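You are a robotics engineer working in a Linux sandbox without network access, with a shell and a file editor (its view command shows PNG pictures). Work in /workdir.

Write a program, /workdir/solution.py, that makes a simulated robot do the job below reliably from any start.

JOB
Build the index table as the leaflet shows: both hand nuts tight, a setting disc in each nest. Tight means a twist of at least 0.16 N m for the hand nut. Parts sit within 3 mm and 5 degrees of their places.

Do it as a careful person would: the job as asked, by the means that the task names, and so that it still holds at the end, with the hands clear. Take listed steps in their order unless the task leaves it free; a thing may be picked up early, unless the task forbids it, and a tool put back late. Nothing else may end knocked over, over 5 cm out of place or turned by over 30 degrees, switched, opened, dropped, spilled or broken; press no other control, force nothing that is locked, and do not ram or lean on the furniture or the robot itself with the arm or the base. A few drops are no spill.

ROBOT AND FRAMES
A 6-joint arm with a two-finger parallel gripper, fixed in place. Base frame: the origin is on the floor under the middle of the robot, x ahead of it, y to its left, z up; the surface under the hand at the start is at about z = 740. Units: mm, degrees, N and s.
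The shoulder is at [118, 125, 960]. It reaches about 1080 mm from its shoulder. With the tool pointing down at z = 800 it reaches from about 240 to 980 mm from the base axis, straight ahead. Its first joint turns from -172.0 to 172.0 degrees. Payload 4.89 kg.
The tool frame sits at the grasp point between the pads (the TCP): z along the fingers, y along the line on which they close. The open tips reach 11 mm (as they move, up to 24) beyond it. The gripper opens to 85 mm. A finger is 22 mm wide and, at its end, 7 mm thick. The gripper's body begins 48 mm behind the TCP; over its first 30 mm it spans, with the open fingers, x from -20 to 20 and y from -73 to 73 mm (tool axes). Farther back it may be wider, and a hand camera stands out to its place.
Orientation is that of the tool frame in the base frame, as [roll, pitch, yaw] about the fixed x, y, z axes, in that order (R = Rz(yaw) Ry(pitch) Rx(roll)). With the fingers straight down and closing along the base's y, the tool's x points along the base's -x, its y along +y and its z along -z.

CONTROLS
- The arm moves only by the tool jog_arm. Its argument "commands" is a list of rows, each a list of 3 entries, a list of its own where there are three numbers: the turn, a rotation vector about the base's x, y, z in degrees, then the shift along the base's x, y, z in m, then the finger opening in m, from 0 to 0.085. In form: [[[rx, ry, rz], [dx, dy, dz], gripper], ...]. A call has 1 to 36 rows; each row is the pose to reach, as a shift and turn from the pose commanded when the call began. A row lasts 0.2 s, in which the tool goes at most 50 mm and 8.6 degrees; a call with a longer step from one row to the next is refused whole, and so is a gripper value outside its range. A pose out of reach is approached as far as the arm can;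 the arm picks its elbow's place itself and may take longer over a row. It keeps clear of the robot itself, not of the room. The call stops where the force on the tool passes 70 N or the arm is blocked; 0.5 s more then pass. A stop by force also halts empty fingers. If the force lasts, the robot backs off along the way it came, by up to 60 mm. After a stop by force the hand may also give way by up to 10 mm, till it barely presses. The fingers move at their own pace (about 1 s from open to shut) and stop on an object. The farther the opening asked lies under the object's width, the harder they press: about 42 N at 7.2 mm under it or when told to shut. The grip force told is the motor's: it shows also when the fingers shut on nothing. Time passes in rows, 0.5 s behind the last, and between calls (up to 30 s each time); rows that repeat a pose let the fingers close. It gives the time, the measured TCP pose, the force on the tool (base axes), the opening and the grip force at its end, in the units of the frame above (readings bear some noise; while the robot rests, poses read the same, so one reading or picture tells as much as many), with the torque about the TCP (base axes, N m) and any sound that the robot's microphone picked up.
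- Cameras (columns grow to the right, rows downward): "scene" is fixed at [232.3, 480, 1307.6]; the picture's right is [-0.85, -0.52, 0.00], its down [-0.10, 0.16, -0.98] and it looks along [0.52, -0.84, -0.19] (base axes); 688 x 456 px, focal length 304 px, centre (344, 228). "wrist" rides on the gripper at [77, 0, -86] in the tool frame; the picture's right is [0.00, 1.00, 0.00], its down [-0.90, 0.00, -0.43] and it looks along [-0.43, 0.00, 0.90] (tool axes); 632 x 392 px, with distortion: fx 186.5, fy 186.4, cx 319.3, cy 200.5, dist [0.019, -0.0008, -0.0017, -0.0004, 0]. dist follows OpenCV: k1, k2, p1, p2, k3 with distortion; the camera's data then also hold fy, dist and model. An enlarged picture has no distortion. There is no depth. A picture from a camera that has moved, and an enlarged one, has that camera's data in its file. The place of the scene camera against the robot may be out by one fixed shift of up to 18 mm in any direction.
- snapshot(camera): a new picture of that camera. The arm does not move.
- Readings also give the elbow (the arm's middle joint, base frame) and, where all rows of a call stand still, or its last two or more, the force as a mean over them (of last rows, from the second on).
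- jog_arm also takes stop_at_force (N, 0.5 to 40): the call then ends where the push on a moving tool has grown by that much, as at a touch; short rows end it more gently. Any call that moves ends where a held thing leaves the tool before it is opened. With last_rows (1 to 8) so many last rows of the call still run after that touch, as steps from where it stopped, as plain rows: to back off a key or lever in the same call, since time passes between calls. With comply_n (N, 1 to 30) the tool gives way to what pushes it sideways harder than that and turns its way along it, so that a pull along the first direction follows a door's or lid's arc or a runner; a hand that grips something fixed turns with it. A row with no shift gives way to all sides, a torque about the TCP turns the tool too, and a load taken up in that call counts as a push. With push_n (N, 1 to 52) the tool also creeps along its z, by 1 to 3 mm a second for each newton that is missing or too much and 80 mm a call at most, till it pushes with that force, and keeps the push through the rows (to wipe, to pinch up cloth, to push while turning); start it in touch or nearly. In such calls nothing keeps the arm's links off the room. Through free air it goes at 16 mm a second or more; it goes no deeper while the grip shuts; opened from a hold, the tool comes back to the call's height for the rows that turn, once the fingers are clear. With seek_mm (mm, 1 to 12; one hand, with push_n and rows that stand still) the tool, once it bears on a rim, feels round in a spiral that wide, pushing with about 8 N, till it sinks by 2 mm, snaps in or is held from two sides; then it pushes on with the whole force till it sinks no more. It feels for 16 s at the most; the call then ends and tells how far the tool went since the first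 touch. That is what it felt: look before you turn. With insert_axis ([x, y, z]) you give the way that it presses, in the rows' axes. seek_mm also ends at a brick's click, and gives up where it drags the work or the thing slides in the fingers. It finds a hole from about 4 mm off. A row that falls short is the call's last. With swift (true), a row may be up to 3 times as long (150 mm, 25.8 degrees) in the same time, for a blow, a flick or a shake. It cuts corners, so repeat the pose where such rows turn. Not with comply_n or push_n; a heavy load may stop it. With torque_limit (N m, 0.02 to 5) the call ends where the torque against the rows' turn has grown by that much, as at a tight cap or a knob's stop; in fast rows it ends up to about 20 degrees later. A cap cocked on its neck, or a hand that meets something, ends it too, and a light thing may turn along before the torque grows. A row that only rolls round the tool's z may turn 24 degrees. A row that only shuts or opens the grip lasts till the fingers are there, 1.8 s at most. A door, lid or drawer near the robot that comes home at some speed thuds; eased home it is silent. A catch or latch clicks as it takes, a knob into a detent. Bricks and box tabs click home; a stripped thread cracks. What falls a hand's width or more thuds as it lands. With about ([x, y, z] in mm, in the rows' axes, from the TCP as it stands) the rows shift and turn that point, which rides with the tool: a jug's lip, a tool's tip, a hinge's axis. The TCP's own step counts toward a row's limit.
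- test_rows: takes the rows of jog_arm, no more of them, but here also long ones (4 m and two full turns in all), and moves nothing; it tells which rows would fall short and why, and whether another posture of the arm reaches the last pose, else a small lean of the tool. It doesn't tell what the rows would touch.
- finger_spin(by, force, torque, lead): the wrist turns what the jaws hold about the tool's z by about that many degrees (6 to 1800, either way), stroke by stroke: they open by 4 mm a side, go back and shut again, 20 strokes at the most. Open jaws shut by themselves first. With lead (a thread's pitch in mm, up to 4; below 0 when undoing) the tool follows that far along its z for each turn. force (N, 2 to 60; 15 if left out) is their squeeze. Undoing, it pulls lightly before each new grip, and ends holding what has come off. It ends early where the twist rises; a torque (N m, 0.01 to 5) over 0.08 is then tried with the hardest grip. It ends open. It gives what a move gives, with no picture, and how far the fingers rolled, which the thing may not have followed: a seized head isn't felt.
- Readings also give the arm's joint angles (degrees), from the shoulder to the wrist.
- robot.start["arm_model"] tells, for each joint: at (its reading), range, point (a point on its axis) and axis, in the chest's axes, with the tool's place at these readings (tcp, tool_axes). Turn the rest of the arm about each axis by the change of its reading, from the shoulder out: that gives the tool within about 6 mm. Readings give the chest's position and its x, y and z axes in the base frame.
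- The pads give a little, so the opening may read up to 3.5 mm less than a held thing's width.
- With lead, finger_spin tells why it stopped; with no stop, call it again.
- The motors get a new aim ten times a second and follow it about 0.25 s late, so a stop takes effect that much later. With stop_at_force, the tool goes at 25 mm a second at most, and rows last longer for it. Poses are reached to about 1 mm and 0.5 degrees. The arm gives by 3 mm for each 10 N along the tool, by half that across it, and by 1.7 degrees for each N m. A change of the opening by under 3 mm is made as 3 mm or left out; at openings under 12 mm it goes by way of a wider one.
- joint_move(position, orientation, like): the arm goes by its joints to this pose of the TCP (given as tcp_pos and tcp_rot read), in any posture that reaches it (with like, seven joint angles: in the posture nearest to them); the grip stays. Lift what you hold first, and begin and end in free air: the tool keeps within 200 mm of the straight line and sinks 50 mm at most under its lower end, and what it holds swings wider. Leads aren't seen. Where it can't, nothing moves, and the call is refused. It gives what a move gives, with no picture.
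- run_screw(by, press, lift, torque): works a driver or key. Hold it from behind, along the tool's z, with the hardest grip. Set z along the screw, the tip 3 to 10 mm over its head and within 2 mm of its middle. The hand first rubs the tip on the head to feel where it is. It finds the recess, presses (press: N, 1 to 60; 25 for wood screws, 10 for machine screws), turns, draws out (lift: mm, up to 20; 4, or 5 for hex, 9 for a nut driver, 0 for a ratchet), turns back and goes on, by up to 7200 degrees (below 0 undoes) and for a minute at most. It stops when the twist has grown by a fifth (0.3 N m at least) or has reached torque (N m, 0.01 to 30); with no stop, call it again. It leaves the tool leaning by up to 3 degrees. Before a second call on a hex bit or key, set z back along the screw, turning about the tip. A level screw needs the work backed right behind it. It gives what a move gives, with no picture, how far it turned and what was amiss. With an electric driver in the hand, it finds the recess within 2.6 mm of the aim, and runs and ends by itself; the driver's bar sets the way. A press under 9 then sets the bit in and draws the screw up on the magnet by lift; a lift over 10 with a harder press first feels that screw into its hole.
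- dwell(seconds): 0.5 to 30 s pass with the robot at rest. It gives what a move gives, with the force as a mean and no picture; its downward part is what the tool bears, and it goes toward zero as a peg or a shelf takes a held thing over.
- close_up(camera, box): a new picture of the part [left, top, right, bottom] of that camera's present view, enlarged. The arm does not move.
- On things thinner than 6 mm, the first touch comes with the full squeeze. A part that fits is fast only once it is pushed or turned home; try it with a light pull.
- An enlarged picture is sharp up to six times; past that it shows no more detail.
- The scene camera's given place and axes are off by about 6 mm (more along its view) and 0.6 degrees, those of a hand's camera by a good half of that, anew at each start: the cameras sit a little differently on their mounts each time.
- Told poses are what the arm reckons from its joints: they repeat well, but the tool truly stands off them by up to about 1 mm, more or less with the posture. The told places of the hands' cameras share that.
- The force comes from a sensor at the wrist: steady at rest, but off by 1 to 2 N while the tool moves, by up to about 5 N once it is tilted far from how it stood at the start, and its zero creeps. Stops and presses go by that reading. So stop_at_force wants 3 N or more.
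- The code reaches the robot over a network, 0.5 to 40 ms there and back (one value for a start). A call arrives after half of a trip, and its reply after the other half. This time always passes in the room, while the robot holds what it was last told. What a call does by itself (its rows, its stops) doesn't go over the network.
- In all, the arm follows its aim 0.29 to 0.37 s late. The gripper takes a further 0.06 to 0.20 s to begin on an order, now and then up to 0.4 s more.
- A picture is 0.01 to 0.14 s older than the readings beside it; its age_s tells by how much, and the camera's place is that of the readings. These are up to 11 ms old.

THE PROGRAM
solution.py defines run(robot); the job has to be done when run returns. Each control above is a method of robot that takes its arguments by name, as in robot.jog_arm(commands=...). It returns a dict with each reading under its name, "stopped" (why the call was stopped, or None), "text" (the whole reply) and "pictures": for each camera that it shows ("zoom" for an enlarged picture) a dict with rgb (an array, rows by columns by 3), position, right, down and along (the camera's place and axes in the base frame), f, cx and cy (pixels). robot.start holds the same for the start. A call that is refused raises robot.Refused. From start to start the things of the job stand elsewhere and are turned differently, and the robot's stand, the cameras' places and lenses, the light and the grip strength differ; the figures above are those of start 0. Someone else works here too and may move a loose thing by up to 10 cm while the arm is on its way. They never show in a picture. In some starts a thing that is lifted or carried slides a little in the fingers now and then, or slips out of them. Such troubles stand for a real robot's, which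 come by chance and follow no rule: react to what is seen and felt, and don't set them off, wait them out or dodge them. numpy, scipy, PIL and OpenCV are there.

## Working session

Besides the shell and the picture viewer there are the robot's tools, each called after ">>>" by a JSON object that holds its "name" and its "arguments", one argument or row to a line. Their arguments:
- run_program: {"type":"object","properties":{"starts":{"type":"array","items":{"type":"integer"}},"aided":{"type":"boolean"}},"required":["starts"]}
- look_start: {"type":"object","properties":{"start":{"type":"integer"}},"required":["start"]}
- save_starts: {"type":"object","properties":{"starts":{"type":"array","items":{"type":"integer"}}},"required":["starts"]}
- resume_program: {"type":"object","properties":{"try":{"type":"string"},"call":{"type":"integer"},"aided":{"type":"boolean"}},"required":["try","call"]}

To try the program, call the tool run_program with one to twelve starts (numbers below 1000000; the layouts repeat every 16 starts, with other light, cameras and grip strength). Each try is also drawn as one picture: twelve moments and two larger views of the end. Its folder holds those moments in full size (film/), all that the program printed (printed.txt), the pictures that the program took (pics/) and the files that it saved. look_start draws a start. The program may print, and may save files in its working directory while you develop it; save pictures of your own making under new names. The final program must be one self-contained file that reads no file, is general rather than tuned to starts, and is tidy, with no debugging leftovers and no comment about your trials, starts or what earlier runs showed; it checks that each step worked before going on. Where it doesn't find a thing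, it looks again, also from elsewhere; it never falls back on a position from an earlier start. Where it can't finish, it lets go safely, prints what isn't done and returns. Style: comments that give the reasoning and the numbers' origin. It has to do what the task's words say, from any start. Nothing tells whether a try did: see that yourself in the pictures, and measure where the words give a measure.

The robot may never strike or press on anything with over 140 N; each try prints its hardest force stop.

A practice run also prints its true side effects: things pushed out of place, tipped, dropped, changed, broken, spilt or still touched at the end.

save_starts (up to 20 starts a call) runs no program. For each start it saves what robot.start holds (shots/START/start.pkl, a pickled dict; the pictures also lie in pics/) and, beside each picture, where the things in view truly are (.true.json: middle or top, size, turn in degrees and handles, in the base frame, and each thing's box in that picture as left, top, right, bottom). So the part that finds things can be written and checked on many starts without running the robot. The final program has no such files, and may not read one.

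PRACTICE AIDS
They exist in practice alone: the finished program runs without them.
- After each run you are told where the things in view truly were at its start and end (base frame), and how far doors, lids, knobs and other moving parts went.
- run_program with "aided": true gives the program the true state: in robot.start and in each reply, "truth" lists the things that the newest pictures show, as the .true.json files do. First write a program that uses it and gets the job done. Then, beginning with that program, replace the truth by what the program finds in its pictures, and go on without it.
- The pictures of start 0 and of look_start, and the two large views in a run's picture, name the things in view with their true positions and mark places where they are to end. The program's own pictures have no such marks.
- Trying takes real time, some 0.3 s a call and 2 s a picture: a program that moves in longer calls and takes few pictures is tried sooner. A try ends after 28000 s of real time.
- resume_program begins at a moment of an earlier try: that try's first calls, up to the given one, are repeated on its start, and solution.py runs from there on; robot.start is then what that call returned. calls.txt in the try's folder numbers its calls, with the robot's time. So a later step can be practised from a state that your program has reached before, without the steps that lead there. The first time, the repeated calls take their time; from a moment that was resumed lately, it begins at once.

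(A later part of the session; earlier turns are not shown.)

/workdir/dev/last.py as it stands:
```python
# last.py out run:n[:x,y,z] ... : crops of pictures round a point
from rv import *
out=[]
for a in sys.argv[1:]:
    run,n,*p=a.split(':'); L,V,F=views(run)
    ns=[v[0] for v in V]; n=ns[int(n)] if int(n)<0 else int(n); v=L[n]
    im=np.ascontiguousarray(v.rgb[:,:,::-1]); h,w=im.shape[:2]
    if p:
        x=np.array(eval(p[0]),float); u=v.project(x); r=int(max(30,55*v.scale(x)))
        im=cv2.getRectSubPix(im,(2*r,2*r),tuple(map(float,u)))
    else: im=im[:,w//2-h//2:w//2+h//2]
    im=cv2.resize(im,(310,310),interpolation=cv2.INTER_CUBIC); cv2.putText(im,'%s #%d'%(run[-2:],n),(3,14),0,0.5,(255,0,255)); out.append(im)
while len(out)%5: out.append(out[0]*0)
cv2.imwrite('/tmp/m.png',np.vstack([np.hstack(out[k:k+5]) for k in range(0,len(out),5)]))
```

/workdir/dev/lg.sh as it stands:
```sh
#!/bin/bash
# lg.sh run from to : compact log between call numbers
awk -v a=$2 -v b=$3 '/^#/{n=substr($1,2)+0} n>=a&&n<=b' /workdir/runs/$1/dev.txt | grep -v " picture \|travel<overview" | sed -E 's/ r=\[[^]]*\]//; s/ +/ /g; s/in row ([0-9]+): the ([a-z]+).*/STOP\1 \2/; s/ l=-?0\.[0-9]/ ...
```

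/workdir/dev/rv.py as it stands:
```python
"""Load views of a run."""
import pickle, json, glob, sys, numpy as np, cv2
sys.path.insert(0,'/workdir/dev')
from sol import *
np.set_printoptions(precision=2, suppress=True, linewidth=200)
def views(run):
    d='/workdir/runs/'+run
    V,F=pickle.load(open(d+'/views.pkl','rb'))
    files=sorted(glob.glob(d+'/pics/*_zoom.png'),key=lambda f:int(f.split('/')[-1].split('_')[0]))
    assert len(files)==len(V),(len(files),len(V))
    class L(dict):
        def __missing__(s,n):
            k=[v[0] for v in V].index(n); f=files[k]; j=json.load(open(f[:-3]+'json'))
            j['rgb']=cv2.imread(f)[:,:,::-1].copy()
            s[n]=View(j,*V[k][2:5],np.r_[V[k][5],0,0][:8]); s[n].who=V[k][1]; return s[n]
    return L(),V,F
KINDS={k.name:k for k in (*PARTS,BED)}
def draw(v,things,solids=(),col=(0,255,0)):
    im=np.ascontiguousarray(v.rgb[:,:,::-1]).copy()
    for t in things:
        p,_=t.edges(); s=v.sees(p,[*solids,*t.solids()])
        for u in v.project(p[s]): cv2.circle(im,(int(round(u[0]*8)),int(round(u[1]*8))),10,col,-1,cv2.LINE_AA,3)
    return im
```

```bash
cd /workdir/dev; python3 last.py 034_start20:92:315,-541,765 034_start20:94:315,-541,765 034_start20:96:315,-541,765 034_start38:122:437,-682,765 034_start38:124:437,-682,765 034_start22:283:431,-392,753 034_start22:285:431,-392,753 034_start22:287:431,-392,753 034_start18:444:664,-582,756 034_start18:446:664,-582,756; cd ..; bash dev/lg.sh 034_start22 288 296 220; bash dev/lg.sh 034_start18 290 302 200; ls runs/034_start18
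```

```text
 fit sightings hand nut q=0.33 x [ 428.39 -394.76 740.82 31.54 0. 0. ] d [ 0.04 0.33 -0.12 -0.79 0. 0. ]
 fit sightings hand nut q=0.43 x [ 434.84 -392.3 738.21 31.64 5.58 -16.07] d [ 6.49 2.79 -2.72 -0.69 5.58 -16.07]
 fit sightings hand nut q=0.33 x [ 429.12 -395.46 745.04 33.19 0. 0. ] d [0.77 2.02 4.11 0.86 0. 0. ]
 fit sightings hand nut q=0.34 x [ 432.15 -392.86 742.78 32.49 10.38 -12.26] d [ 3.81 4.62 1.85 0.16 10.38 -12.26]
 fit sightings hand nut q=0.34 x [ 560.12 -357.57 739.92 8.59 0. 0. ] d [ 1.67 -0.09 -1.01 0.5 0. 0. ]
 fit sightings hand nut q=0.38 x [ 560.85 -357.4 740.41 7.61 0.62 -3.43] d [ 2.4 0.09 -0.52 -0.48 0.62 -3.43]
 fit sightings hand nut q=0.33 x [ 561.28 -357.89 737.81 24.61 0. 0. ] d [ 1.63 -0.41 -3.12 0.36 0. 0. ]
 fit sightings hand nut q=0.35 x [ 560. -358.08 739.63 24.6 -1.77 1.44] d [ 0.35 -0.6 -1.31 0.36 -1.77 1.44]
 fit sightings hand nut q=0.08 x [ 536.64 -506.1 787.61 15.76 0. 0. ] d [ 0.69 -1.11 -1.33 -0.4 0. 0. ]
 fit sightings hand nut q=0.15 x [ 537.06 -506.54 784.81 16.16 4.68 2.81] d [ 1.11 -1.55 -4.12 -0. 4.68 2.81]
 fit sightings hand nut q=0.26 x [ 537.84 -507.42 785.84 24.25 0. 0. ] d [ 1.89 -1.23 -3.09 0. 0. 0. ]
 fit sightings hand nut q=0.20 x [ 535.04 -508.01 787.78 24.25 5.43 -1.84] d [-0.91 -1.82 -1.15 0. 5.43 -1.84]
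 fit sightings hand nut q=0.24 x [ 433.6 -387.77 742.08 33.64 0. 0. ] d [ 0.05 -0.29 -4.85 1.31 0. 0. ]
 fit sightings hand nut q=0.22 x [ 432.08 -388. 743.24 31.96 -0.09 3.91] d [-1.47 -0.52 -3.69 -0.37 -0.09 3.91]
 fit sightings hand nut q=0.26 x [ 433.98 -387.56 747.96 38.02 0. 0. ] d [ 0.43 -0.08 1.02 -2.39 0. 0. ]
 fit sightings hand nut q=0.26 x [ 433.31 -388.62 746.87 38.49 -3.91 2.31] d [-0.24 -1.14 -0.06 -1.92 -3.91 2.31]
 fit sightings hand nut q=0.00 x [ 540.95 -406.18 782.93 40.41 0. 0. ] d [0. 0. 0. 0. 0. 0.]
 fit sightings hand nut q=0.00 x [ 540.95 -406.18 782.93 40.41 0. 0. ] d [0. 0. 0. 0. 0. 0.]
 fit sightings hand nut q=0.00 x [ 540.95 -406.18 782.93 0. 0. 0. ] d [0. 0. 0. 0. 0. 0.]
 fit sightings hand nut q=0.00 x [ 540.95 -406.18 782.93 0. 0. 0. ] d [0. 0. 0. 0. 0. 0.]
 fit sightings hand nut q=0.30 x [ 539.39 -458.65 802.78 23.97 0. 0. ] d [ 2.15 -1.27 -4.16 -0.28 0. 0. ]
 fit sightings hand nut q=0.26 x [ 537.33 -457.45 805.13 23.85 0.76 2.03] d [ 0.08 -0.06 -1.8 -0.39 0.76 2.03]
 fit sightings hand nut q=0.30 x [ 541.98 -456.82 803.4 40.22 0. 0. ] d [ 1.14 -0.64 -3.54 -0.19 0. 0. ]
 fit sightings hand nut q=0.31 x [ 541.88 -456.16 803.18 39.62 1.91 0.2 ] d [ 1.03 0.02 -3.75 -0.79 1.91 0.2 ]
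 fit sightings hand nut q=0.24 x [ 456.24 -514.95 816.2 2.67 0. 0. ] d [0.19 0.13 0.26 2.67 0. 0. ]
 fit sightings hand nut q=0.24 x [ 455.59 -515.57 816.51 1.31 -2.17 0.96] d [-0.45 -0.49 0.57 1.31 -2.17 0.96]
 fit sightings hand nut q=0.25 x [ 456.99 -515.25 815.7 39.19 0. 0. ] d [-0.26 -0.17 -0.23 -1.22 0. 0. ]
 fit sightings hand nut q=0.27 x [ 456.21 -515.59 814.92 38.79 -0.06 3.4 ] d [-1.03 -0.51 -1.01 -1.62 -0.06 3.4 ]
 fit sightings hand nut q=0.00 x [ 542.15 -512.38 779.93 24.25 0. 0. ] d [0. 0. 0. 0. 0. 0.]
 fit sightings hand nut q=0.00 x [ 542.15 -512.38 779.93 24.25 0. 0. ] d [0. 0. 0. 0. 0. 0.]
 fit sightings hand nut q=0.00 x [ 543.35 -512.38 779.93 0. 0. 0. ] d [0. 0. 0. 0. 0. 0.]
 fit sightings hand nut q=0.00 x [ 543.35 -512.38 779.93 0. 0. 0. ] d [0. 0. 0. 0. 0. 0.]
 fit sightings hand nut q=0.11 x [ 487.38 -461.16 792.42 -0.31 0. 0. ] d [ 1.33 -1.28 -2.51 -0.31 0. 0. ]
 fit sightings hand nut q=0.11 x [ 486.57 -459.12 792.57 0.24 4.76 1.16] d [ 0.52 0.76 -2.36 0.24 4.76 1.16]
 fit sightings hand nut q=0.46 x [ 488.71 -456.54 791.21 16.16 0. 0. ] d [ 1.46 -1.46 -3.72 -0. 0. 0. ]
 fit sightings hand nut q=0.30 x [ 488.07 -455.04 791.74 16.16 2.63 1.25] d [ 0.82 0.05 -3.19 0. 2.63 1.25]
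 fit sightings hand nut q=0.20 x [ 424.47 -385.04 737.81 15.06 0. 0. ] d [-0.17 -0.16 -3.13 -1.1 0. 0. ]
 fit sightings hand nut q=0.19 x [ 423.85 -382.84 739.34 15.68 6.87 1.9 ] d [-0.8 2.05 -1.6 -0.48 6.87 1.9 ]
 fit sightings hand nut q=0.24 x [ 426.65 -386.72 740.89 33.53 0. 0. ] d [ 0.8 -1.83 -0.04 1.2 0. 0. ]
 fit sightings hand nut q=0.26 x [ 428.28 -391.2 743.08 32.65 -21.02 -6.91] d [ 2.43 -6.32 2.15 0.33 -21.02 -6.91]
 fit sightings hand nut q=0.00 x [ 544.67 -459.27 797.93 32.33 0. 0. ] d [0. 0. 0. 0. 0. 0.]
 fit sightings hand nut q=0.00 x [ 544.67 -459.27 797.93 32.33 0. 0. ] d [0. 0. 0. 0. 0. 0.]
 fit sightings hand nut q=0.00 x [ 544.67 -460.47 797.93 24.25 0. 0. ] d [0. 0. 0. 0. 0. 0.]
 fit sightings hand nut q=0.00 x [ 544.67 -460.47 797.93 24.25 0. 0. ] d [0. 0. 0. 0. 0. 0.]
 fit sightings hand nut q=0.38 x [ 418.56 -474.42 758.22 313.78 0. 0. ] d [0.11 0.56 1.29 1.78 0. 0. ]
 fit sightings hand nut q=0.41 x [ 419.41 -475.94 761.56 312.94 -4.74 -3.75] d [ 0.97 -0.96 4.62 0.94 -4.74 -3.75]
 fit sightings hand nut q=0.45 x [ 418.28 -472.16 736.83 130.19 0. 0. ] d [-0.17 -2.18 -4.1 -1.81 0. 0. ]
 fit sightings hand nut q=0.60 x [ 421.49 -474.82 733.14 133.27 -2.68 -7. ] d [ 3.05 -4.84 -7.79 1.27 -2.68 -7. ]
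 fit sightings hand nut q=0.43 x [ 424.62 -466.51 762.21 312.13 0. 0. ] d [-1.33 0.98 5.28 0.13 0. 0. ]
 fit sightings hand nut q=0.41 x [ 426.77 -469.12 761.1 312.84 -3.85 -4.61] d [ 0.82 -1.63 4.17 0.84 -3.85 -4.61]
 fit sightings hand nut q=0.54 x [ 433.69 -474.48 736.49 305.51 0. 0. ] d [ 0.25 0.5 -4.44 5.51 0. 0. ]
 fit sightings hand nut q=0.59 x [ 435.95 -479.35 735.05 310.79 -12.96 -0.42] d [ 2.51 -4.36 -5.88 10.79 -12.96 -0.42]
 fit sightings hand nut q=0.44 x [ 409.13 -480.15 740.87 135.32 0. 0. ] d [ 0.68 -0.17 -0.06 3.32 0. 0. ]
 fit sightings hand nut q=0.47 x [ 411.25 -483.31 737.02 133.09 -4.37 -4.11] d [ 2.8 -3.32 -3.91 1.09 -4.37 -4.11]
 fit sightings hand nut q=0.39 x [ 410.49 -482.58 758.67 316.6 0. 0. ] d [-0.46 -0.1 1.74 4.6 0. 0. ]
 fit sightings hand nut q=0.39 x [ 408.8 -481.09 756.81 314.17 6.22 2.35] d [-2.14 1.4 -0.13 2.17 6.22 2.35]
 fit sightings hand nut q=0.37 x [ 426.28 -464.67 737.14 130.76 0. 0. ] d [ 0.33 -2.18 -3.8 -1.24 0. 0. ]
 fit sightings hand nut q=0.37 x [ 428.39 -466.5 738.48 129.14 -4.07 -8.42] d [ 2.44 -4.02 -2.45 -2.86 -4.07 -8.42]
 fit sightings hand nut q=0.40 x [ 437.25 -467.29 755.68 301.3 0. 0. ] d [ 1.3 0.2 -1.26 1.3 0. 0. ]
 fit sightings hand nut q=0.38 x [ 438.46 -472.72 757.61 301.01 -9.5 -6.32] d [ 2.51 -5.24 0.68 1.01 -9.5 -6.32]
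 fit sightings hand nut q=0.51 x [ 408.07 -471.33 732.03 130.98 0. 0. ] d [-0.37 -1.35 -8.91 -1.02 0. 0. ]
 fit sightings hand nut q=0.54 x [ 409.41 -472.53 733.41 131.78 -0.88 -6.04] d [ 0.96 -2.55 -7.52 -0.22 -0.88 -6.04]
 fit sightings hand nut q=0.34 x [ 514.53 -376.56 739.86 119.63 0. 0. ] d [ 1.08 0.92 -1.07 -0.37 0. 0. ]
 fit sightings hand nut q=0.34 x [ 512.6 -375.67 737.69 118.84 3.59 3.06] d [-0.85 1.81 -3.25 -1.16 3.59 3.06]
 fit sightings hand nut q=0.36 x [ 408.29 -492.62 740.74 328.44 0. 0. ] d [-0.16 -2.64 -0.19 4.44 0. 0. ]
 fit sightings hand nut q=0.36 x [ 407.58 -490.76 739.39 328.35 6.02 1.82] d [-0.87 -0.78 -1.54 4.35 6.02 1.82]
 fit sightings hand nut q=0.47 x [ 433.99 -458.67 755.17 310.24 0. 0. ] d [ 0.54 -1.19 -1.76 -1.76 0. 0. ]
 fit sightings hand nut q=0.47 x [ 434.8 -459.47 755.51 309.28 -1.31 -2.47] d [ 1.36 -1.98 -1.42 -2.72 -1.31 -2.47]
 fit sightings hand nut q=0.26 x [ 418.43 -392.13 740.8 -3.32 0. 0. ] d [-0.02 0.35 -0.13 -3.32 0. 0. ]
 fit sightings hand nut q=0.34 x [ 427.47 -392.4 743.99 -1.18 0.83 -17.78] d [ 9.02 0.09 3.05 -1.18 0.83 -17.78]
 fit sightings hand nut q=0.24 x [ 419.65 -389.88 740.3 12.65 0. 0. ] d [ 1.21 0.1 -0.63 0.65 0. 0. ]
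 fit sightings hand nut q=0.26 x [ 421.72 -388.89 738.69 10.24 0.68 -5.03] d [ 3.27 1.1 -2.25 -1.76 0.68 -5.03]
 fit sightings hand nut q=0.30 x [ 433.39 -395.54 739.1 21.29 0. 0. ] d [-0.05 1.94 -1.83 -2.71 0. 0. ]
 fit sightings hand nut q=0.30 x [ 434.13 -396.17 739.36 22.06 -1.85 -1.87] d [ 0.69 1.31 -1.57 -1.94 -1.85 -1.87]
 fit sightings hand nut q=0.33 x [ 426.49 -397.79 739.28 35.5 0. 0. ] d [ 0.54 -0.31 -1.65 -0.5 0. 0. ]
 fit sightings hand nut q=0.40 x [ 429.56 -395.46 736.18 40.16 4.61 -7.7 ] d [ 3.61 2.02 -4.75 4.16 4.61 -7.7 ]
 fit sightings hand nut q=0.29 x [ 425.3 -399.15 742.46 46.28 0. 0. ] d [ 1.85 -1.66 1.53 -1.72 0. 0. ]
 fit sightings hand nut q=0.32 x [ 421.81 -400.49 743.22 46.26 -4.23 5.5 ] d [-1.64 -3.01 2.28 -1.74 -4.23 5.5 ]
 fit sightings hand nut q=0.35 x [ 430.25 -393.14 746.87 57.91 0. 0. ] d [-0.69 -0.66 5.93 -2.09 0. 0. ]
 fit sightings hand nut q=0.40 x [ 431.56 -390.85 746.93 56.74 6.68 -3.29] d [ 0.61 1.63 5.99 -3.26 6.68 -3.29]
 fit sightings hand nut q=0.31 x [ 427.77 -400.01 743.6 70.18 0. 0. ] d [-0.68 -0.03 2.66 -1.82 0. 0. ]
 fit sightings hand nut q=0.37 x [ 430.39 -395.15 740.59 75.96 10.15 -4.58] d [ 1.94 4.83 -0.35 3.96 10.15 -4.58]
 fit sightings hand nut q=0.40 x [ 430.51 -399.47 732.11 87.12 0. 0. ] d [-2.93 0.51 -8.82 3.12 0. 0. ]
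 fit sightings hand nut q=0.43 x [ 433.91 -393.26 734.64 85.49 14.64 -4.32] d [ 0.46 6.72 -6.29 1.49 14.64 -4.32]
 fit sightings hand nut q=0.33 x [ 429.63 -400.23 738.11 93.81 0. 0. ] d [-1.32 -0.25 -2.82 -2.19 0. 0. ]
 fit sightings hand nut q=0.38 x [ 429.9 -395.65 738.02 92.44 9.99 0.91] d [-1.05 4.33 -2.91 -3.56 9.99 0.91]
 fit sightings hand nut q=0.26 x [ 430.98 -399.02 748.76 109.55 0. 0. ] d [-2.47 0.96 7.83 1.55 0. 0. ]
 fit sightings hand nut q=0.30 x [ 429.97 -397.38 750.06 103.3 7.31 -1.63] d [-3.48 2.61 9.12 -4.7 7.31 -1.63]
 fit sightings hand nut q=0.27 x [ 435.7 -395.64 738.01 122.8 0. 0. ] d [-2.75 -0.66 -2.92 2.8 0. 0. ]
 fit sightings hand nut q=0.23 x [ 438.85 -397.58 738.23 122.21 -5.66 -4.73] d [ 0.4 -2.6 -2.7 2.21 -5.66 -4.73]
 fit sightings hand nut q=0.28 x [ 433.1 -377.92 737.55 133.4 0. 0. ] d [-0.35 -0.44 -3.39 1.4 0. 0. ]
 fit sightings hand nut q=0.28 x [ 433.25 -377.95 737.14 133. 0.63 -1. ] d [-0.2 -0.46 -3.79 1. 0.63 -1. ]
 fit sightings hand nut q=0.23 x [ 432.91 -377.34 741.89 143.6 0. 0. ] d [-0.53 0.14 0.96 -0.4 0. 0. ]
 fit sightings hand nut q=0.25 x [ 438.06 -379.42 744.94 143.45 -8.99 -8.18] d [ 4.61 -1.94 4.01 -0.55 -8.99 -8.18]
 fit sightings hand nut q=0.29 x [ 432.67 -375.14 739.73 155.91 0. 0. ] d [ 1.72 2.34 -1.2 -0.09 0. 0. ]
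 fit sightings hand nut q=0.28 x [ 432.4 -375.64 740.52 153.84 -5.53 2.42] d [ 1.45 1.84 -0.41 -2.16 -5.53 2.42]
 fit sightings hand nut q=0.37 x [ 437.93 -387.67 736.08 168.93 0. 0. ] d [-0.52 -0.19 -4.86 0.93 0. 0. ]
 fit sightings hand nut q=0.35 x [ 433.67 -387.58 738.57 166.23 4.27 9.15] d [-4.78 -0.1 -2.37 -1.77 4.27 9.15]
 fit sightings hand nut q=0.31 x [ 438.29 -390.86 745.63 182.26 0. 0. ] d [-0.16 -0.88 4.7 2.26 0. 0. ]
 fit sightings hand nut q=0.31 x [ 435.31 -390.32 743.67 180.9 0.85 7.02] d [-3.13 -0.34 2.73 0.9 0.85 7.02]
 fit sightings hand nut q=0.36 x [ 432.59 -383.2 737.58 185.6 0. 0. ] d [-0.86 1.78 -3.35 -6.4 0. 0. ]
 fit sightings hand nut q=0.30 x [ 431.74 -384.54 736.64 190.32 -3.25 2.11] d [-1.71 0.44 -4.29 -1.68 -3.25 2.11]
 fit sightings hand nut q=0.33 x [ 434.14 -388.12 745.22 200.14 0. 0. ] d [ 0.69 -0.64 4.28 -3.86 0. 0. ]
 fit sightings hand nut q=0.42 x [ 426.83 -390.58 741.43 205.37 -5.09 14.02] d [-6.61 -3.1 0.49 1.37 -5.09 14.02]
 fit sightings hand nut q=0.41 x [ 432.06 -390.1 741.62 213.88 0. 0. ] d [ 1.11 -2.61 0.69 -2.12 0. 0. ]
 fit sightings hand nut q=0.43 x [ 427.9 -389.66 743.47 216. -4.95 6.23] d [-3.05 -2.18 2.54 0. -4.95 6.23]
 fit sightings hand nut q=0.37 x [ 433.49 -388.43 742.62 230.15 0. 0. ] d [ 0.05 -0.95 1.68 2.15 0. 0. ]
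 fit sightings hand nut q=0.38 x [ 431.49 -390.88 741.63 230.5 -3.39 6.43] d [-1.96 -3.39 0.69 2.5 -3.39 6.43]
 fit sightings hand nut q=0.33 x [ 433.27 -385.14 742.89 243.8 0. 0. ] d [-0.18 -0.15 1.95 3.8 0. 0. ]
 fit sightings hand nut q=0.33 x [ 433.64 -388.67 739.88 241.11 -2.35 8. ] d [ 0.19 -3.69 -1.05 1.11 -2.35 8. ]
 fit sightings hand nut q=0.37 x [ 433.21 -385.6 740.99 252.69 0. 0. ] d [-0.24 -0.62 0.06 0.69 0. 0. ]
 fit sightings hand nut q=0.42 x [ 432.74 -388.81 739.53 249.19 -6.35 2.5 ] d [-0.7 -3.83 -1.4 -2.81 -6.35 2.5 ]
 fit sightings hand nut q=0.38 x [ 432.83 -384.9 736.2 265.03 0. 0. ] d [-0.62 0.09 -4.73 1.03 0. 0. ]
 fit sightings hand nut q=0.39 x [ 433.49 -383.43 736.34 263.89 3.54 -0.78] d [ 0.04 1.55 -4.59 -0.11 3.54 -0.78]
 fit sightings hand nut q=0.34 x [ 438.34 -387.57 738.11 282.2 0. 0. ] d [ 2.39 -0.09 -2.83 6.2 0. 0. ]
 fit sightings hand nut q=0.31 x [ 437.61 -391.66 741.72 276.99 -10.1 2.66] d [ 1.66 -4.18 0.79 0.99 -10.1 2.66]
 fit sightings hand nut q=0.34 x [ 438.86 -387.52 737.66 285.39 0. 0. ] d [ 0.41 -0.04 -3.27 -2.61 0. 0. ]
 fit sightings hand nut q=0.39 x [ 435.9 -382.6 737.86 286.47 12.27 2.26] d [-2.54 4.88 -3.08 -1.53 12.27 2.26]
 fit sightings hand nut q=0.26 x [ 434.89 -381.86 744.55 299.43 0. 0. ] d [ 1.45 0.62 3.61 -0.57 0. 0. ]
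 fit sightings hand nut q=0.31 x [ 436.72 -386.01 745.09 297.74 -9.15 -3.14] d [ 3.27 -3.53 4.15 -2.26 -9.15 -3.14]
 fit sightings hand nut q=0.32 x [ 441.3 -387.95 738.87 318.03 0. 0. ] d [-2.15 -0.47 -2.07 6.03 0. 0. ]
 fit sightings hand nut q=0.31 x [ 442. -387.38 739.31 318.48 1.27 -1.78] d [-1.44 0.11 -1.63 6.48 1.27 -1.78]
 fit sightings hand nut q=0.37 x [ 439.67 -386.21 741.61 328.68 0. 0. ] d [-1.27 -1.23 0.67 4.68 0. 0. ]
 fit sightings hand nut q=0.36 x [ 440.58 -386.13 741.51 328.69 0.5 -2.47] d [-0.37 -1.15 0.58 4.69 0.5 -2.47]
 fit sightings hand nut q=0.30 x [ 436.92 -383.68 741.63 330.74 0. 0. ] d [-1.52 -1.2 0.7 -5.26 0. 0. ]
 fit sightings hand nut q=0.38 x [ 441.25 -386.52 739.65 339.11 1.09 -10.21] d [ 2.8 -4.04 -1.28 3.11 1.09 -10.21]
 fit sightings hand nut q=0.20 x [ 418.4 -393.05 740.31 351.15 0. 0. ] d [-0.05 -0.57 -0.62 3.15 0. 0. ]
 fit sightings hand nut q=0.32 x [ 427.24 -396.34 737.73 354.35 -5.21 -19.13] d [ 8.8 -3.85 -3.2 6.35 -5.21 -19.13]
 fit sightings hand nut q=0.44 x [ 434.24 -391.5 736.86 30.64 8. -13.86] d [-0.86 0.25 1.05 0.64 0. 0. ]
 fit sightings hand nut q=0.46 x [ 436.02 -391.85 738.4 30.94 6.48 -19.47] d [ 0.92 -0.09 2.6 0.94 -1.52 -5.62]
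 fit sightings hand nut q=0.41 x [ 433.11 -389.82 736.78 33.27 12.26 -10.28] d [1.16 1.17 0.98 3.27 0. 0. ]
 fit sightings hand nut q=0.42 x [ 434.1 -389.69 737.29 33.04 12.92 -13.12] d [ 2.15 1.3 1.48 3.04 0.67 -2.84]
 fit sightings hand nut q=0.40 x [ 431.1 -389.11 738.12 34.24 15.04 -5.47] d [0.02 1.37 2.32 4.24 0. 0. ]
 fit sightings hand nut q=0.44 x [ 433.49 -389.28 736.92 32.74 14.04 -11.48] d [ 2.42 1.2 1.11 2.74 -1. -6.01]
 fit sightings hand nut q=0.41 x [ 437.15 -389.63 740.39 30.64 13.5 -23.38] d [0.44 1.19 3.85 0.64 0. 0. ]
 fit sightings hand nut q=0.43 x [ 435.16 -390.33 737.63 32.94 11.14 -16.31] d [-1.56 0.49 1.09 2.94 -2.36 7.07]
 fit sightings hand nut q=0.36 x [ 435.38 -386.87 739.28 33.46 20.68 -17.36] d [-0.27 0.18 2.73 3.46 0. 0. ]
 fit sightings hand nut q=0.44 x [ 434.49 -389.41 737.6 33.5 13.69 -14.29] d [-1.16 -2.36 1.05 3.5 -7. 3.07]
 fit sightings hand nut q=0.33 x [ 431.75 -387.76 740.35 33.37 25.37 -9.23] d [0.03 0.96 1.3 3.37 0. 0. ]
 fit sightings hand nut q=0.89 x [ 435.32 -385.06 746.01 35.32 41.23 -25.37] d [ 3.6 3.66 6.97 5.32 15.86 -16.14]
 fit sightings hand nut q=0.42 x [ 432.05 -386.02 743.38 34.16 35.71 -13. ] d [-0.25 1.11 0.75 4.16 0. 0. ]
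< truncated lines 142-166 >
....38]
 fit sightings hand nut q=0.32 x [ 435.44 -386.83 743.85 33.03 29.11 -24.43] d [ 1.2 1.42 -1.28 3.03 0. 0. ]
 fit sightings hand nut q=0.33 x [ 434.77 -387.11 743.95 33.42 28.58 -21.55] d [ 0.53 1.14 -1.17 3.42 -0.53 2.88]
 fit sightings hand nut q=0.25 x [ 436.03 -389.9 749.81 30.71 19. -32.91] d [0.34 0.07 2.19 0.71 0. 0. ]
 fit sightings hand nut q=0.41 x [ 433.2 -392.73 747.39 30.8 6.84 -19.88] d [ -2.48 -2.76 -0.23 0.8 -12.16 13.02]
 fit sightings hand nut q=0.31 x [ 432.41 -383.41 746.58 29.12 46.04 -16.76] d [-0.39 -0.16 0.07 -0.88 0. 0. ]
 fit sightings hand nut q=0.31 x [ 433.08 -384.69 745.54 33.83 36.97 -13.86] d [ 0.28 -1.44 -0.97 3.83 -9.07 2.9 ]
 fit sightings hand nut q=0.41 x [ 432.61 -391.43 751.89 33.48 37.54 -31.5 ] d [-0.07 -1.8 -2.12 3.48 0. 0. ]
 fit sightings hand nut q=0.59 x [ 431.86 -390.8 752.19 35.26 41.19 -25.69] d [-0.82 -1.17 -1.82 5.26 3.66 5.8 ]
 fit sightings hand nut q=0.31 x [ 430.65 -399.19 751.3 12.13 -46.04 -16.76] d [ 0.35 -1.04 2.29 -2.87 0. 0. ]
 fit sightings hand nut q=0.28 x [ 430.13 -397.67 752.31 17.14 -43.98 -12.62] d [-0.17 0.48 3.3 2.14 2.06 4.14]
 fit sightings hand nut q=0.68 x [ 460.38 -526.2 817.89 0.39 12.26 10.28] d [-1.49 -0.97 -3.72 0.39 0. 0. ]
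 fit sightings hand nut q=0.00 x [ 464.73 -531.84 817.96 3.8 1.56 2.48] d [ 2.85 -6.61 -3.65 3.8 -10.69 -7.8 ]
 fit sightings hand nut q=0.56 x [ 462.43 -524.9 817.9 0.18 15.04 5.47] d [-0.32 -0.17 -3.7 0.18 0. 0. ]
 fit sightings hand nut q=0.00 x [ 465.21 -531.38 818.09 4. 2.32 1.46] d [ 2.46 -6.65 -3.51 4. -12.71 -4.01]
 fit sightings hand nut q=0.27 x [ 467.47 -525.42 819.87 14.93 15.04 -5.47] d [ 0.24 -0.69 -1.73 -0.07 0. 0. ]
 fit sightings hand nut q=0.28 x [ 468.9 -525.71 819.6 14.99 12.06 -4.08] d [ 1.67 -0.98 -2.01 -0.01 -2.97 1.4 ]
 fit sightings hand nut q=0.25 x [ 447.76 -519.6 815.84 -0.38 -4.69 26.59] d [-1.28 -1.32 -1.5 -0.38 0. 0. ]
 fit sightings hand nut q=0.28 x [ 448.97 -518.5 816.06 0.63 -1.07 22.92] d [-0.07 -0.23 -1.28 0.63 3.62 -3.67]
 fit sightings hand nut q=0.40 x [ 451.22 -520.29 806.52 -2.17 4.69 26.59] d [-0.33 -1.17 -3.32 -2.17 0. 0. ]
 fit sightings hand nut q=0.34 x [ 451.43 -520.71 807.04 -2.32 3.2 26.95] d [-0.11 -1.59 -2.8 -2.32 -1.49 0.36]
 fit sightings hand nut q=0.20 x [ 449.4 -520.7 820.06 -0.09 -13.5 23.38] d [-0.21 -0.87 0.22 -0.09 0. 0. ]
 fit sightings hand nut q=0.26 x [ 452.27 -519.25 818.15 -3.11 -8.26 15.23] d [ 2.66 0.58 -1.69 -3.11 5.24 -8.15]
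 fit sightings hand nut q=0.26 x [ 443.54 -523.25 816.41 28.96 -6.6 37.42] d [-1.34 0.32 0.48 -1.04 0. 0. ]
 fit sightings hand nut q=0.30 x [ 446.25 -521.91 815.4 30.85 -4.64 30.42] d [ 1.38 1.66 -0.53 0.85 1.96 -7. ]
 fit sightings hand nut q=0.30 x [ 448.4 -523.29 810.96 0.09 -6.6 37.42] d [1.03 0.28 0.04 0.09 0. 0. ]
 fit sightings hand nut q=0.36 x [ 446.38 -526.08 812.94 -0.88 -12.73 41.28] d [-0.99 -2.51 2.02 -0.88 -6.13 3.85]
 fit sightings hand nut q=0.35 x [ 447.26 -513.94 808.28 31.22 19. 32.91] d [-0.88 -2.22 -2.64 1.22 0. 0. ]
 fit sightings hand nut q=0.31 x [ 446.98 -512.95 808.47 30. 20.88 32.53] d [-1.16 -1.24 -2.45 -0. 1.88 -0.38]
 fit sightings hand nut q=0.24 x [ 446.18 -520.38 822.19 29.93 46.04 -16.76] d [-0.27 -0.38 -0.11 -0.07 0. 0. ]
 fit sightings hand nut q=0.26 x [ 444.98 -521.43 818.94 30.52 46. -11.7 ] d [-1.47 -1.43 -3.37 0.52 -0.04 5.06]
 fit sightings hand nut q=0.21 x [ 445.52 -519.63 822.86 0.14 46.04 -16.76] d [-0.93 0.37 0.55 0.14 0. 0. ]
 fit sightings hand nut q=0.28 x [ 444.08 -521.05 819.18 -0.81 45.28 -10.83] d [-2.37 -1.05 -3.13 -0.81 -0.77 5.93]
 fit sightings hand nut q=0.22 x [ 435.36 -505.07 818.85 -0.93 24.5 42.44] d [-1.52 0.91 1.55 -0.93 0. 0. ]
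 fit sightings hand nut q=0.29 x [ 434.76 -502.56 820.57 -0.56 27.24 44.83] d [-2.12 3.43 3.27 -0.56 2.74 2.39]
 fit sightings hand nut q=0.28 x [ 455.8 -521.51 809.45 32.3 -12.26 10.28] d [-1.07 0.66 0.34 2.3 0. 0. ]
 fit sightings hand nut q=0.32 x [ 457.67 -524.95 810.79 26.55 -20.9 5.05] d [ 0.79 -2.79 1.68 -3.45 -8.64 -5.23]
 fit sightings hand nut q=0.31 x [ 455.82 -522.57 807.51 29.41 -8. 13.86] d [-0.42 -1.17 -1.59 -0.59 0. 0. ]
 fit sightings hand nut q=0.36 x [ 457.56 -524.15 806.45 28.8 -10.19 9.67] d [ 1.32 -2.76 -2.65 -1.2 -2.19 -4.19]
 fit sightings hand nut q=0.23 x [ 458.28 -524.18 807. 30.85 -15.04 5.47] d [ 0.53 -1.51 -2.1 0.85 0. 0. ]
 fit sightings hand nut q=0.33 x [ 458.64 -525.7 810.95 27.66 -23.34 2.34] d [ 0.9 -3.03 1.85 -2.34 -8.3 -3.14]
 fit sightings hand nut q=0.28 x [ 452.81 -523.51 813.97 27.73 -20.68 17.36] d [-0.37 0.09 1.63 -2.27 0. 0. ]
 fit sightings hand nut q=0.34 x [ 455.88 -524.46 812.48 27.69 -21.37 9.08] d [ 2.71 -0.86 0.14 -2.31 -0.68 -8.28]
 fit sightings hand nut q=0.31 x [ 456.32 -526.05 811.72 27.38 -25.37 9.23] d [-0.78 0.88 1.88 -2.62 0. 0. ]
 fit sightings hand nut q=0.31 x [ 458.31 -525.96 811.75 26.81 -24.36 2.8 ] d [ 1.21 0.97 1.91 -3.19 1.02 -6.43]
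 fit sightings hand nut q=0.32 x [ 458.38 -526.04 814.08 26.6 -27. 0. ] d [-0.36 3.67 4.24 -3.4 0. 0. ]
 fit sightings hand nut q=0.30 x [ 460.76 -528.45 811.86 30.53 -28.25 -9.41] d [ 2.02 1.27 2.02 0.53 -1.25 -9.41]
 fit sightings hand nut q=0.33 x [ 456.75 -534.5 809.72 15.25 -35.71 13. ] d [ 0.22 -0.98 -1.2 0.25 0. 0. ]
 fit sightings hand nut q=0.33 x [ 457.05 -534.64 810.56 15.11 -38.44 11.65] d [ 0.52 -1.12 -0.36 0.11 -2.73 -1.34]
 fit sightings hand nut q=0.23 x [ 455.34 -530.13 811.96 29.59 -35.71 13. ] d [-1.19 0.89 1.03 -0.41 0. 0. ]
 fit sightings hand nut q=0.34 x [ 458.83 -532.25 809.5 27.61 -37.32 2.24] d [ 2.31 -1.23 -1.43 -2.39 -1.61 -10.75]
 fit sightings hand nut q=0.28 x [ 459.49 -532.07 809.27 28.58 -38. 0. ] d [ 0.76 -0.66 -1.66 -1.42 0. 0. ]
 fit sightings hand nut q=0.33 x [ 461.21 -532.92 809.09 29.04 -38.29 -5.03] d [ 2.47 -1.51 -1.83 -0.96 -0.29 -5.03]
 fit sightings hand nut q=0.31 x [ 468.3 -531.43 820.96 31.45 -37.54 -31.5 ] d [-0.54 -0.41 -1.35 1.45 0. 0. ]
 fit sightings hand nut q=0.25 x [ 468.61 -531.76 820.25 29.58 -37.65 -34.29] d [-0.22 -0.74 -2.05 -0.42 -0.11 -2.8 ]
 fit sightings hand nut q=0.29 x [ 455.73 -535.42 812.15 13.4 -46.04 16.76] d [-0.3 -0.53 -0.16 -1.6 0. 0. ]
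 fit sightings hand nut q=0.00 x [ 461.27 -539.52 807.06 19.39 -50.65 0.59] d [ 5.24 -4.63 -5.25 4.39 -4.61 -16.17]
 fit sightings hand nut q=0.32 x [ 461.51 -533.61 813.03 1.81 -49. 0. ] d [0.27 1.77 0.72 1.81 0. 0. ]
 fit sightings hand nut q=0.00 x [ 464.45 -537.8 815.71 9.19 -71.41 -13.16] d [ 3.21 -2.43 3.41 9.19 -22.41 -13.16]
 fit sightings hand nut q=0.42 x [ 433.09 -389.9 737.02 32.88 12.26 -10.28] d [ 0.28 0.37 -2.32 2.88 0. 0. ]
 fit sightings hand nut q=0.45 x [ 435.92 -391.8 738.53 30.9 6.55 -19.13] d [ 3.11 -1.53 -0.82 0.9 -5.7 -8.84]
 fit sightings hand nut q=0.46 x [ 434.13 -391.15 738.39 28.98 8. -13.86] d [ 0.67 -0.12 -0.96 -1.02 0. 0. ]
 fit sightings hand nut q=0.46 x [ 435.95 -391.7 738.81 30.75 6.67 -19.19] d [ 2.5 -0.67 -0.53 0.75 -1.33 -5.34]
 fit sightings hand nut q=0.42 x [ 434.74 -393.12 738.26 31.72 2.78 -15.76] d [ 0.94 1.36 -1.08 1.72 0. 0. ]
 fit sightings hand nut q=0.45 x [ 436.31 -392.1 738.51 31.1 5.68 -20.17] d [ 2.51 2.38 -0.83 1.1 2.9 -4.41]
 fit sightings hand nut q=0.40 x [ 437.24 -389.49 740.85 30.14 13.5 -23.38] d [-0.33 0.61 0.77 0.14 0. 0. ]
 fit sightings hand nut q=0.46 x [ 436.76 -391.84 739.19 31.26 6.41 -21.4 ] d [-0.82 -1.74 -0.89 1.26 -7.09 1.99]
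 fit sightings hand nut q=0.40 x [ 435.07 -388.45 738.28 32.17 20.68 -17.36] d [ 1.06 0.38 -1.79 2.17 0. 0. ]
 fit sightings hand nut q=0.89 x [ 435.37 -385.09 746.02 35.26 41.13 -25.51] d [ 1.36 3.74 5.94 5.26 20.45 -8.16]
 fit sightings hand nut q=0.40 x [ 438.74 -392.43 740.16 31.78 4.69 -26.59] d [0.6 1.73 0.09 1.78 0. 0. ]
 fit sightings hand nut q=0.45 x [ 436.79 -392.32 738.85 30.85 4.81 -21.56] d [-1.35 1.83 -1.23 0.85 0.12 5.03]
 fit sightings hand nut q=0.41 x [ 435.49 -388.11 743.33 33.27 29.11 -24.43] d [ 0.39 -0.58 -2.83 3.27 0. 0. ]
 fit sightings hand nut q=0.89 x [ 435.41 -385.08 746.15 35.25 41.2 -25.69] d [ 0.31 2.45 -0.01 5.25 12.09 -1.26]
 fit sightings hand nut q=0.41 x [ 432.03 -386.01 743.35 34.18 35.71 -13. ] d [-1.12 0.4 -0.31 4.18 0. 0. ]
 fit sightings hand nut q=0.89 x [ 435.35 -385.05 746.08 35.3 41.24 -25.5 ] d [ 2.19 1.36 2.42 5.3 5.53 -12.5 ]
 fit sightings hand nut q=0.40 x [ 435.51 -388.07 743.32 -6.45 29.11 -24.43] d [ 0.41 -0.54 -0.34 -6.45 0. 0. ]
 fit sightings hand nut q=0.89 x [ 435.34 -385.1 746.1 -8.75 41.15 -25.58] d [ 0.24 2.43 2.44 -8.75 12.04 -1.15]
 fit sightings hand nut q=0.62 x [ 437.14 -386.32 746.35 34.21 37.54 -31.5 ] d [-1.4 0.09 -1.19 4.21 0. 0. ]
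 fit sightings hand nut q=0.90 x [ 435.43 -385.08 746.14 35.27 41.19 -25.78] d [-3.11 1.33 -1.41 5.27 3.65 5.72]
 fit sightings hand nut q=0.52 x [ 432.6 -383.65 745.45 32.94 46.04 -16.76] d [-1.06 1.39 0.41 2.94 0. 0. ]
 fit sightings hand nut q=0.90 x [ 435.37 -385.06 746.12 35.33 41.24 -25.61] d [ 1.72 -0.03 1.07 5.33 -4.8 -8.85]
 fit sightings hand nut q=0.62 x [ 437.14 -386.42 745.86 -6.82 37.54 -31.5 ] d [ 1.1 -0.01 0.82 -6.82 0. 0. ]
 fit sightings hand nut q=0.89 x [ 435.3 -385.04 746.14 -8.81 41.33 -25.42] d [-0.74 1.37 1.09 -8.81 3.79 6.07]
 fit sightings hand nut q=0.34 x [ 430.46 -391.84 744.85 33.8 15.04 -5.47] d [1.03 0.42 3.01 3.8 0. 0. ]
 fit sightings hand nut q=0.36 x [ 432.34 -392.74 743.28 32.51 10.58 -13.81] d [ 2.91 -0.48 1.44 2.51 -4.45 -8.34]
 fit sightings hand nut q=0.35 x [ 431.49 -391.96 744.87 32.46 12.26 -10.28] d [1.18 0.81 0.53 2.46 0. 0. ]
 fit sightings hand nut q=0.40 x [ 432.19 -393.04 746.49 31.44 6.99 -15.09] d [ 1.88 -0.27 2.15 1.44 -5.27 -4.81]
 fit sightings hand nut q=0.32 x [ 430. -391.76 741.22 -3.11 15.04 -5.47] d [ 0.56 0.5 -0.62 -3.11 0. 0. ]
 fit sightings hand nut q=0.35 x [ 430.05 -391.05 742.45 -3.08 19.59 -7.91] d [ 0.62 1.21 0.61 -3.08 4.55 -2.44]
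 fit sightings hand nut q=0.36 x [ 435.05 -392.37 740.92 30.15 13.5 -23.38] d [-0.02 0.23 -1.66 0.15 0. 0. ]
 fit sightings hand nut q=0.38 x [ 433.65 -392.24 740.84 31.3 15.51 -17.76] d [-1.43 0.36 -1.74 1.3 2.01 5.62]
 fit sightings hand nut q=0.36 x [ 432.71 -391.66 743.28 31.8 20.68 -17.36] d [-1.3 -0.33 0.71 1.8 0. 0. ]
 fit sightings hand nut q=0.38 x [ 433.56 -392.14 740.83 31.29 15.88 -17.37] d [-0.45 -0.81 -1.75 1.29 -4.81 -0.01]
 fit sightings hand nut q=0.34 x [ 429.65 -390.05 742.09 1.01 25.37 -9.23] d [-0.42 0.45 2.02 1.01 0. 0. ]
 fit sightings hand nut q=0.34 x [ 429.64 -390.52 743.85 -2.8 21.74 -6.98] d [-0.44 -0.02 3.77 -2.8 -3.63 2.25]
 fit sightings hand nut q=0.28 x [ 438.34 -391.24 742.48 27.23 19. -32.91] d [ 1.79 0.51 -1.18 -2.77 0. 0. ]
 fit sightings hand nut q=0.38 x [ 433.7 -392.21 740.85 31.27 15.67 -18.01] d [-2.85 -0.46 -2.81 1.27 -3.33 14.9 ]
 fit sightings hand nut q=0.33 x [ 435.44 -386.85 743.87 33.06 29.11 -24.43] d [ 0.34 0.68 -2.29 3.06 0. 0. ]
 fit sightings hand nut q=0.34 x [ 434.86 -386.83 743.96 33.53 29.44 -21.8 ] d [-0.25 0.7 -2.2 3.53 0.33 2.63]
 fit sightings hand nut q=0.28 x [ 431.88 -386.13 744.04 1.99 35.71 -13. ] d [ 1.22 0.28 -2.12 1.99 0. 0. ]
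 fit sightings hand nut q=0.34 x [ 430.03 -390.31 744.9 -1.57 22.65 -8.44] d [ -0.63 -3.9 -1.26 -1.57 -13.06 4.56]
 fit sightings hand nut q=0.41 x [ 432.66 -391.44 751.48 33.26 37.54 -31.5 ] d [-0.88 -0.03 1.43 3.26 0. 0. ]
 fit sightings hand nut q=0.59 x [ 431.86 -390.79 752.08 35.27 41.15 -25.61] d [-1.68 0.62 2.04 5.27 3.61 5.88]
 fit sightings hand nut q=0.32 x [ 430.88 -390.23 752.88 33.89 46.04 -16.76] d [-0.28 -0.2 0.34 3.89 0. 0. ]
 fit sightings hand nut q=0.60 x [ 431.84 -390.78 752.05 35.21 41.22 -25.5 ] d [ 0.68 -0.75 -0.5 5.21 -4.82 -8.75]
 fit sightings hand nut q=0.28 x [ 426.55 -398.12 758.18 35.8 -37.54 31.5 ] d [0.7 0.43 0.63 5.8 0. 0. ]
 fit sightings hand nut q=0.30 x [ 425.35 -398.44 758.36 35.38 -35.96 36.6 ] d [-0.5 0.11 0.81 5.38 1.58 5.1 ]
>>> hunt #283 at [ 428. -392.] best 0.55 up [ 435. -385. 5. 35. 41. -26.]
#289 travel<stand_up n=20 p=[ 427.7 -389. 829. ] y=162.5 e=[-0.4 0.3 0.1] F=[-0.2, -0.2, 0.2] T=[-0.01, -0.05, 0.01] w=85.2 
#290 travel<stand_up n=13 p=[ 435.2 -385.2 822.8] y=-121.8 e=[-0.2 -0.1 0.7] F=[0.0, 0.3, 0.7] T=[-0.07, -0.02, 0.01] w=85.2 
 locate sight hand nut q=0.87 x [ 435.6 -384.78 746.12 35.7 41.24 -25.61] d [0.22 0.28 0. 0.37]
 locate sight hand nut q=0.15 x [ 430.81 -390.04 746.12 35.38 41.24 -25.61] d [-4.57 -4.98 0. 0.05]
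#292 travel<turn_over n=20 p=[ 426.5 -398.9 830.7] y=95.7 l=19.2 e=[-0.4 -0.1 0.1] F=[-0.5, 0.2, -0.2] T=[-0.03, -0.06, -0.02] w=48.4 
#293 travel<turn_over n=8 p=[ 424.3 -402.7 814.3] y=58.2 l=24.3 e=[-0.3 -0.3 -0.2] F=[0.4, -0.7, -0.7] T=[0.14, 0.02, 0.05] w=48.0 
#294 reach_for<turn_over n=10 p=[ 423.8 -403. 779.5] y=58.2 l=24.3 e=[-0.8 -0.6 10. ] F=[-2.9, -0.4, 0.4] T=[0.15, -0.17, -0.02] w=48.0 STOP10 force
>>> hand nut on the star post: the fingers met something on the way down
#295 set_opening<let_go n=1 p=[ 423.9 -402.5 779.7] y=58.2 l=24.2 e=[0.1 0.5 0.2] F=[-3.9, 0.1, 0.7] T=[0.09, -0.2, -0.07] w=48.0 
#296 rise<let_go n=4 p=[ 424.8 -401.9 911.8] y=58.1 l=24.2 e=[1. 0.9 0.9] F=[-0.1, -0.4, -0.8] T=[0.13, -0.05, -0.02] w=48.4 
#290 set_opening<release n=1 p=[ 514. -422.2 831.3] y=141.8 e=[0. 0. 0.1] F=[-0.5, -0.1, 0.2] T=[0.03, -0.07, 0.02] w=47.2 
#291 inspect<put_on n=2 p=[ 514. -422.1 878.2] y=141.8 e=[ 0. 0.1 -0.4] F=[-0.8, -0.2, -0.3] T=[0.04, -0.1, 0.0] w=47.2 
#292 inspect<put_on n=3 p=[ 514. -422.1 878.4] y=141.8 e=[ 0. 0.1 -0. ] F=[-0.6, 0.1, -0.2] T=[-0.01, -0.08, 0.0] w=85.2 
 locate inspect dial plate q=0.77 x [ 513.35 -422.09 797.55 223.66 0. 0. ] d [-0.22 0.06 0. -1.02]
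 refine inspect dial plate q=0.78 x [ 513.41 -422.1 797.29 223.67 0.07 0. ] d [ 0.07 -0. -0.27 0.01 0.07 0. ]
#294 travel<pick n=25 p=[ 390.7 -795. 817. ] y=-4.6 l=28.2 e=[ 0.2 -0.3 0.4] F=[-0.1, -0.2, 0.0] T=[0.02, 0.01, 0.03] w=85.2 
#295 travel<pick n=13 p=[ 364.2 -989.4 816.4] y=-65.6 l=40.0 e=[ 0.4 0.5 -0.2] F=[0.3, 1.0, -0.4] T=[-0.17, 0.06, -0.06] w=85.2 
 locate sight hand nut q=0.31 x [ 373.46 -1011.98 740.55 26.14 0. 0. ] d [ 5.03 -11.94 0. 24.28]
 locate sight hand nut q=0.31 x [ 375.35 -1011.5 740.55 26.04 0. 0. ] d [ 6.93 -11.46 0. 24.18]
>>> hand nut on the star post: the hand nut isn't where it was
#297 set_opening<let_go n=1 p=[ 364.1 -989.4 816.5] y=-65.6 l=40.0 e=[0.1 0.3 0. ] F=[0.3, 0.7, -0.2] T=[-0.12, 0.09, -0.05] w=85.2 
#298 rise<let_go n=3 p=[ 364.2 -989.6 910.2] y=-65.5 l=40.0 e=[ 0.2 0. -0.4] F=[1.0, 0.2, -0.6] T=[-0.09, 0.12, -0.11] w=85.2 
#299 rise<overview n=1 p=[ 364.2 -989.8 910.3] y=-65.5 l=39.9 e=[ 0.1 -0.2 -0.3] F=[0.9, 0.2, -0.6] T=[-0.1, 0.11, -0.09] w=85.2 
>>> hand nut on the star post: the arm was stopped on its way
#301 set_opening<let_go n=1 p=[ 321.4 -757. 1082.4] y=37.0 l=24.7 e=[-0.1 0. -0.9] F=[-0.4, -0.2, 0.2] T=[0.05, -0.03, 0.02] w=85.2 
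calls.txt
dev.txt
film
film.png
hunts.pkl
map114.png
map154.png
map178.png
map20.png
map312.png
map336.png
map353.png
map377.png
map394.png
map418.png
map442.png
pics
printed.txt
solution.py
views.pkl
```

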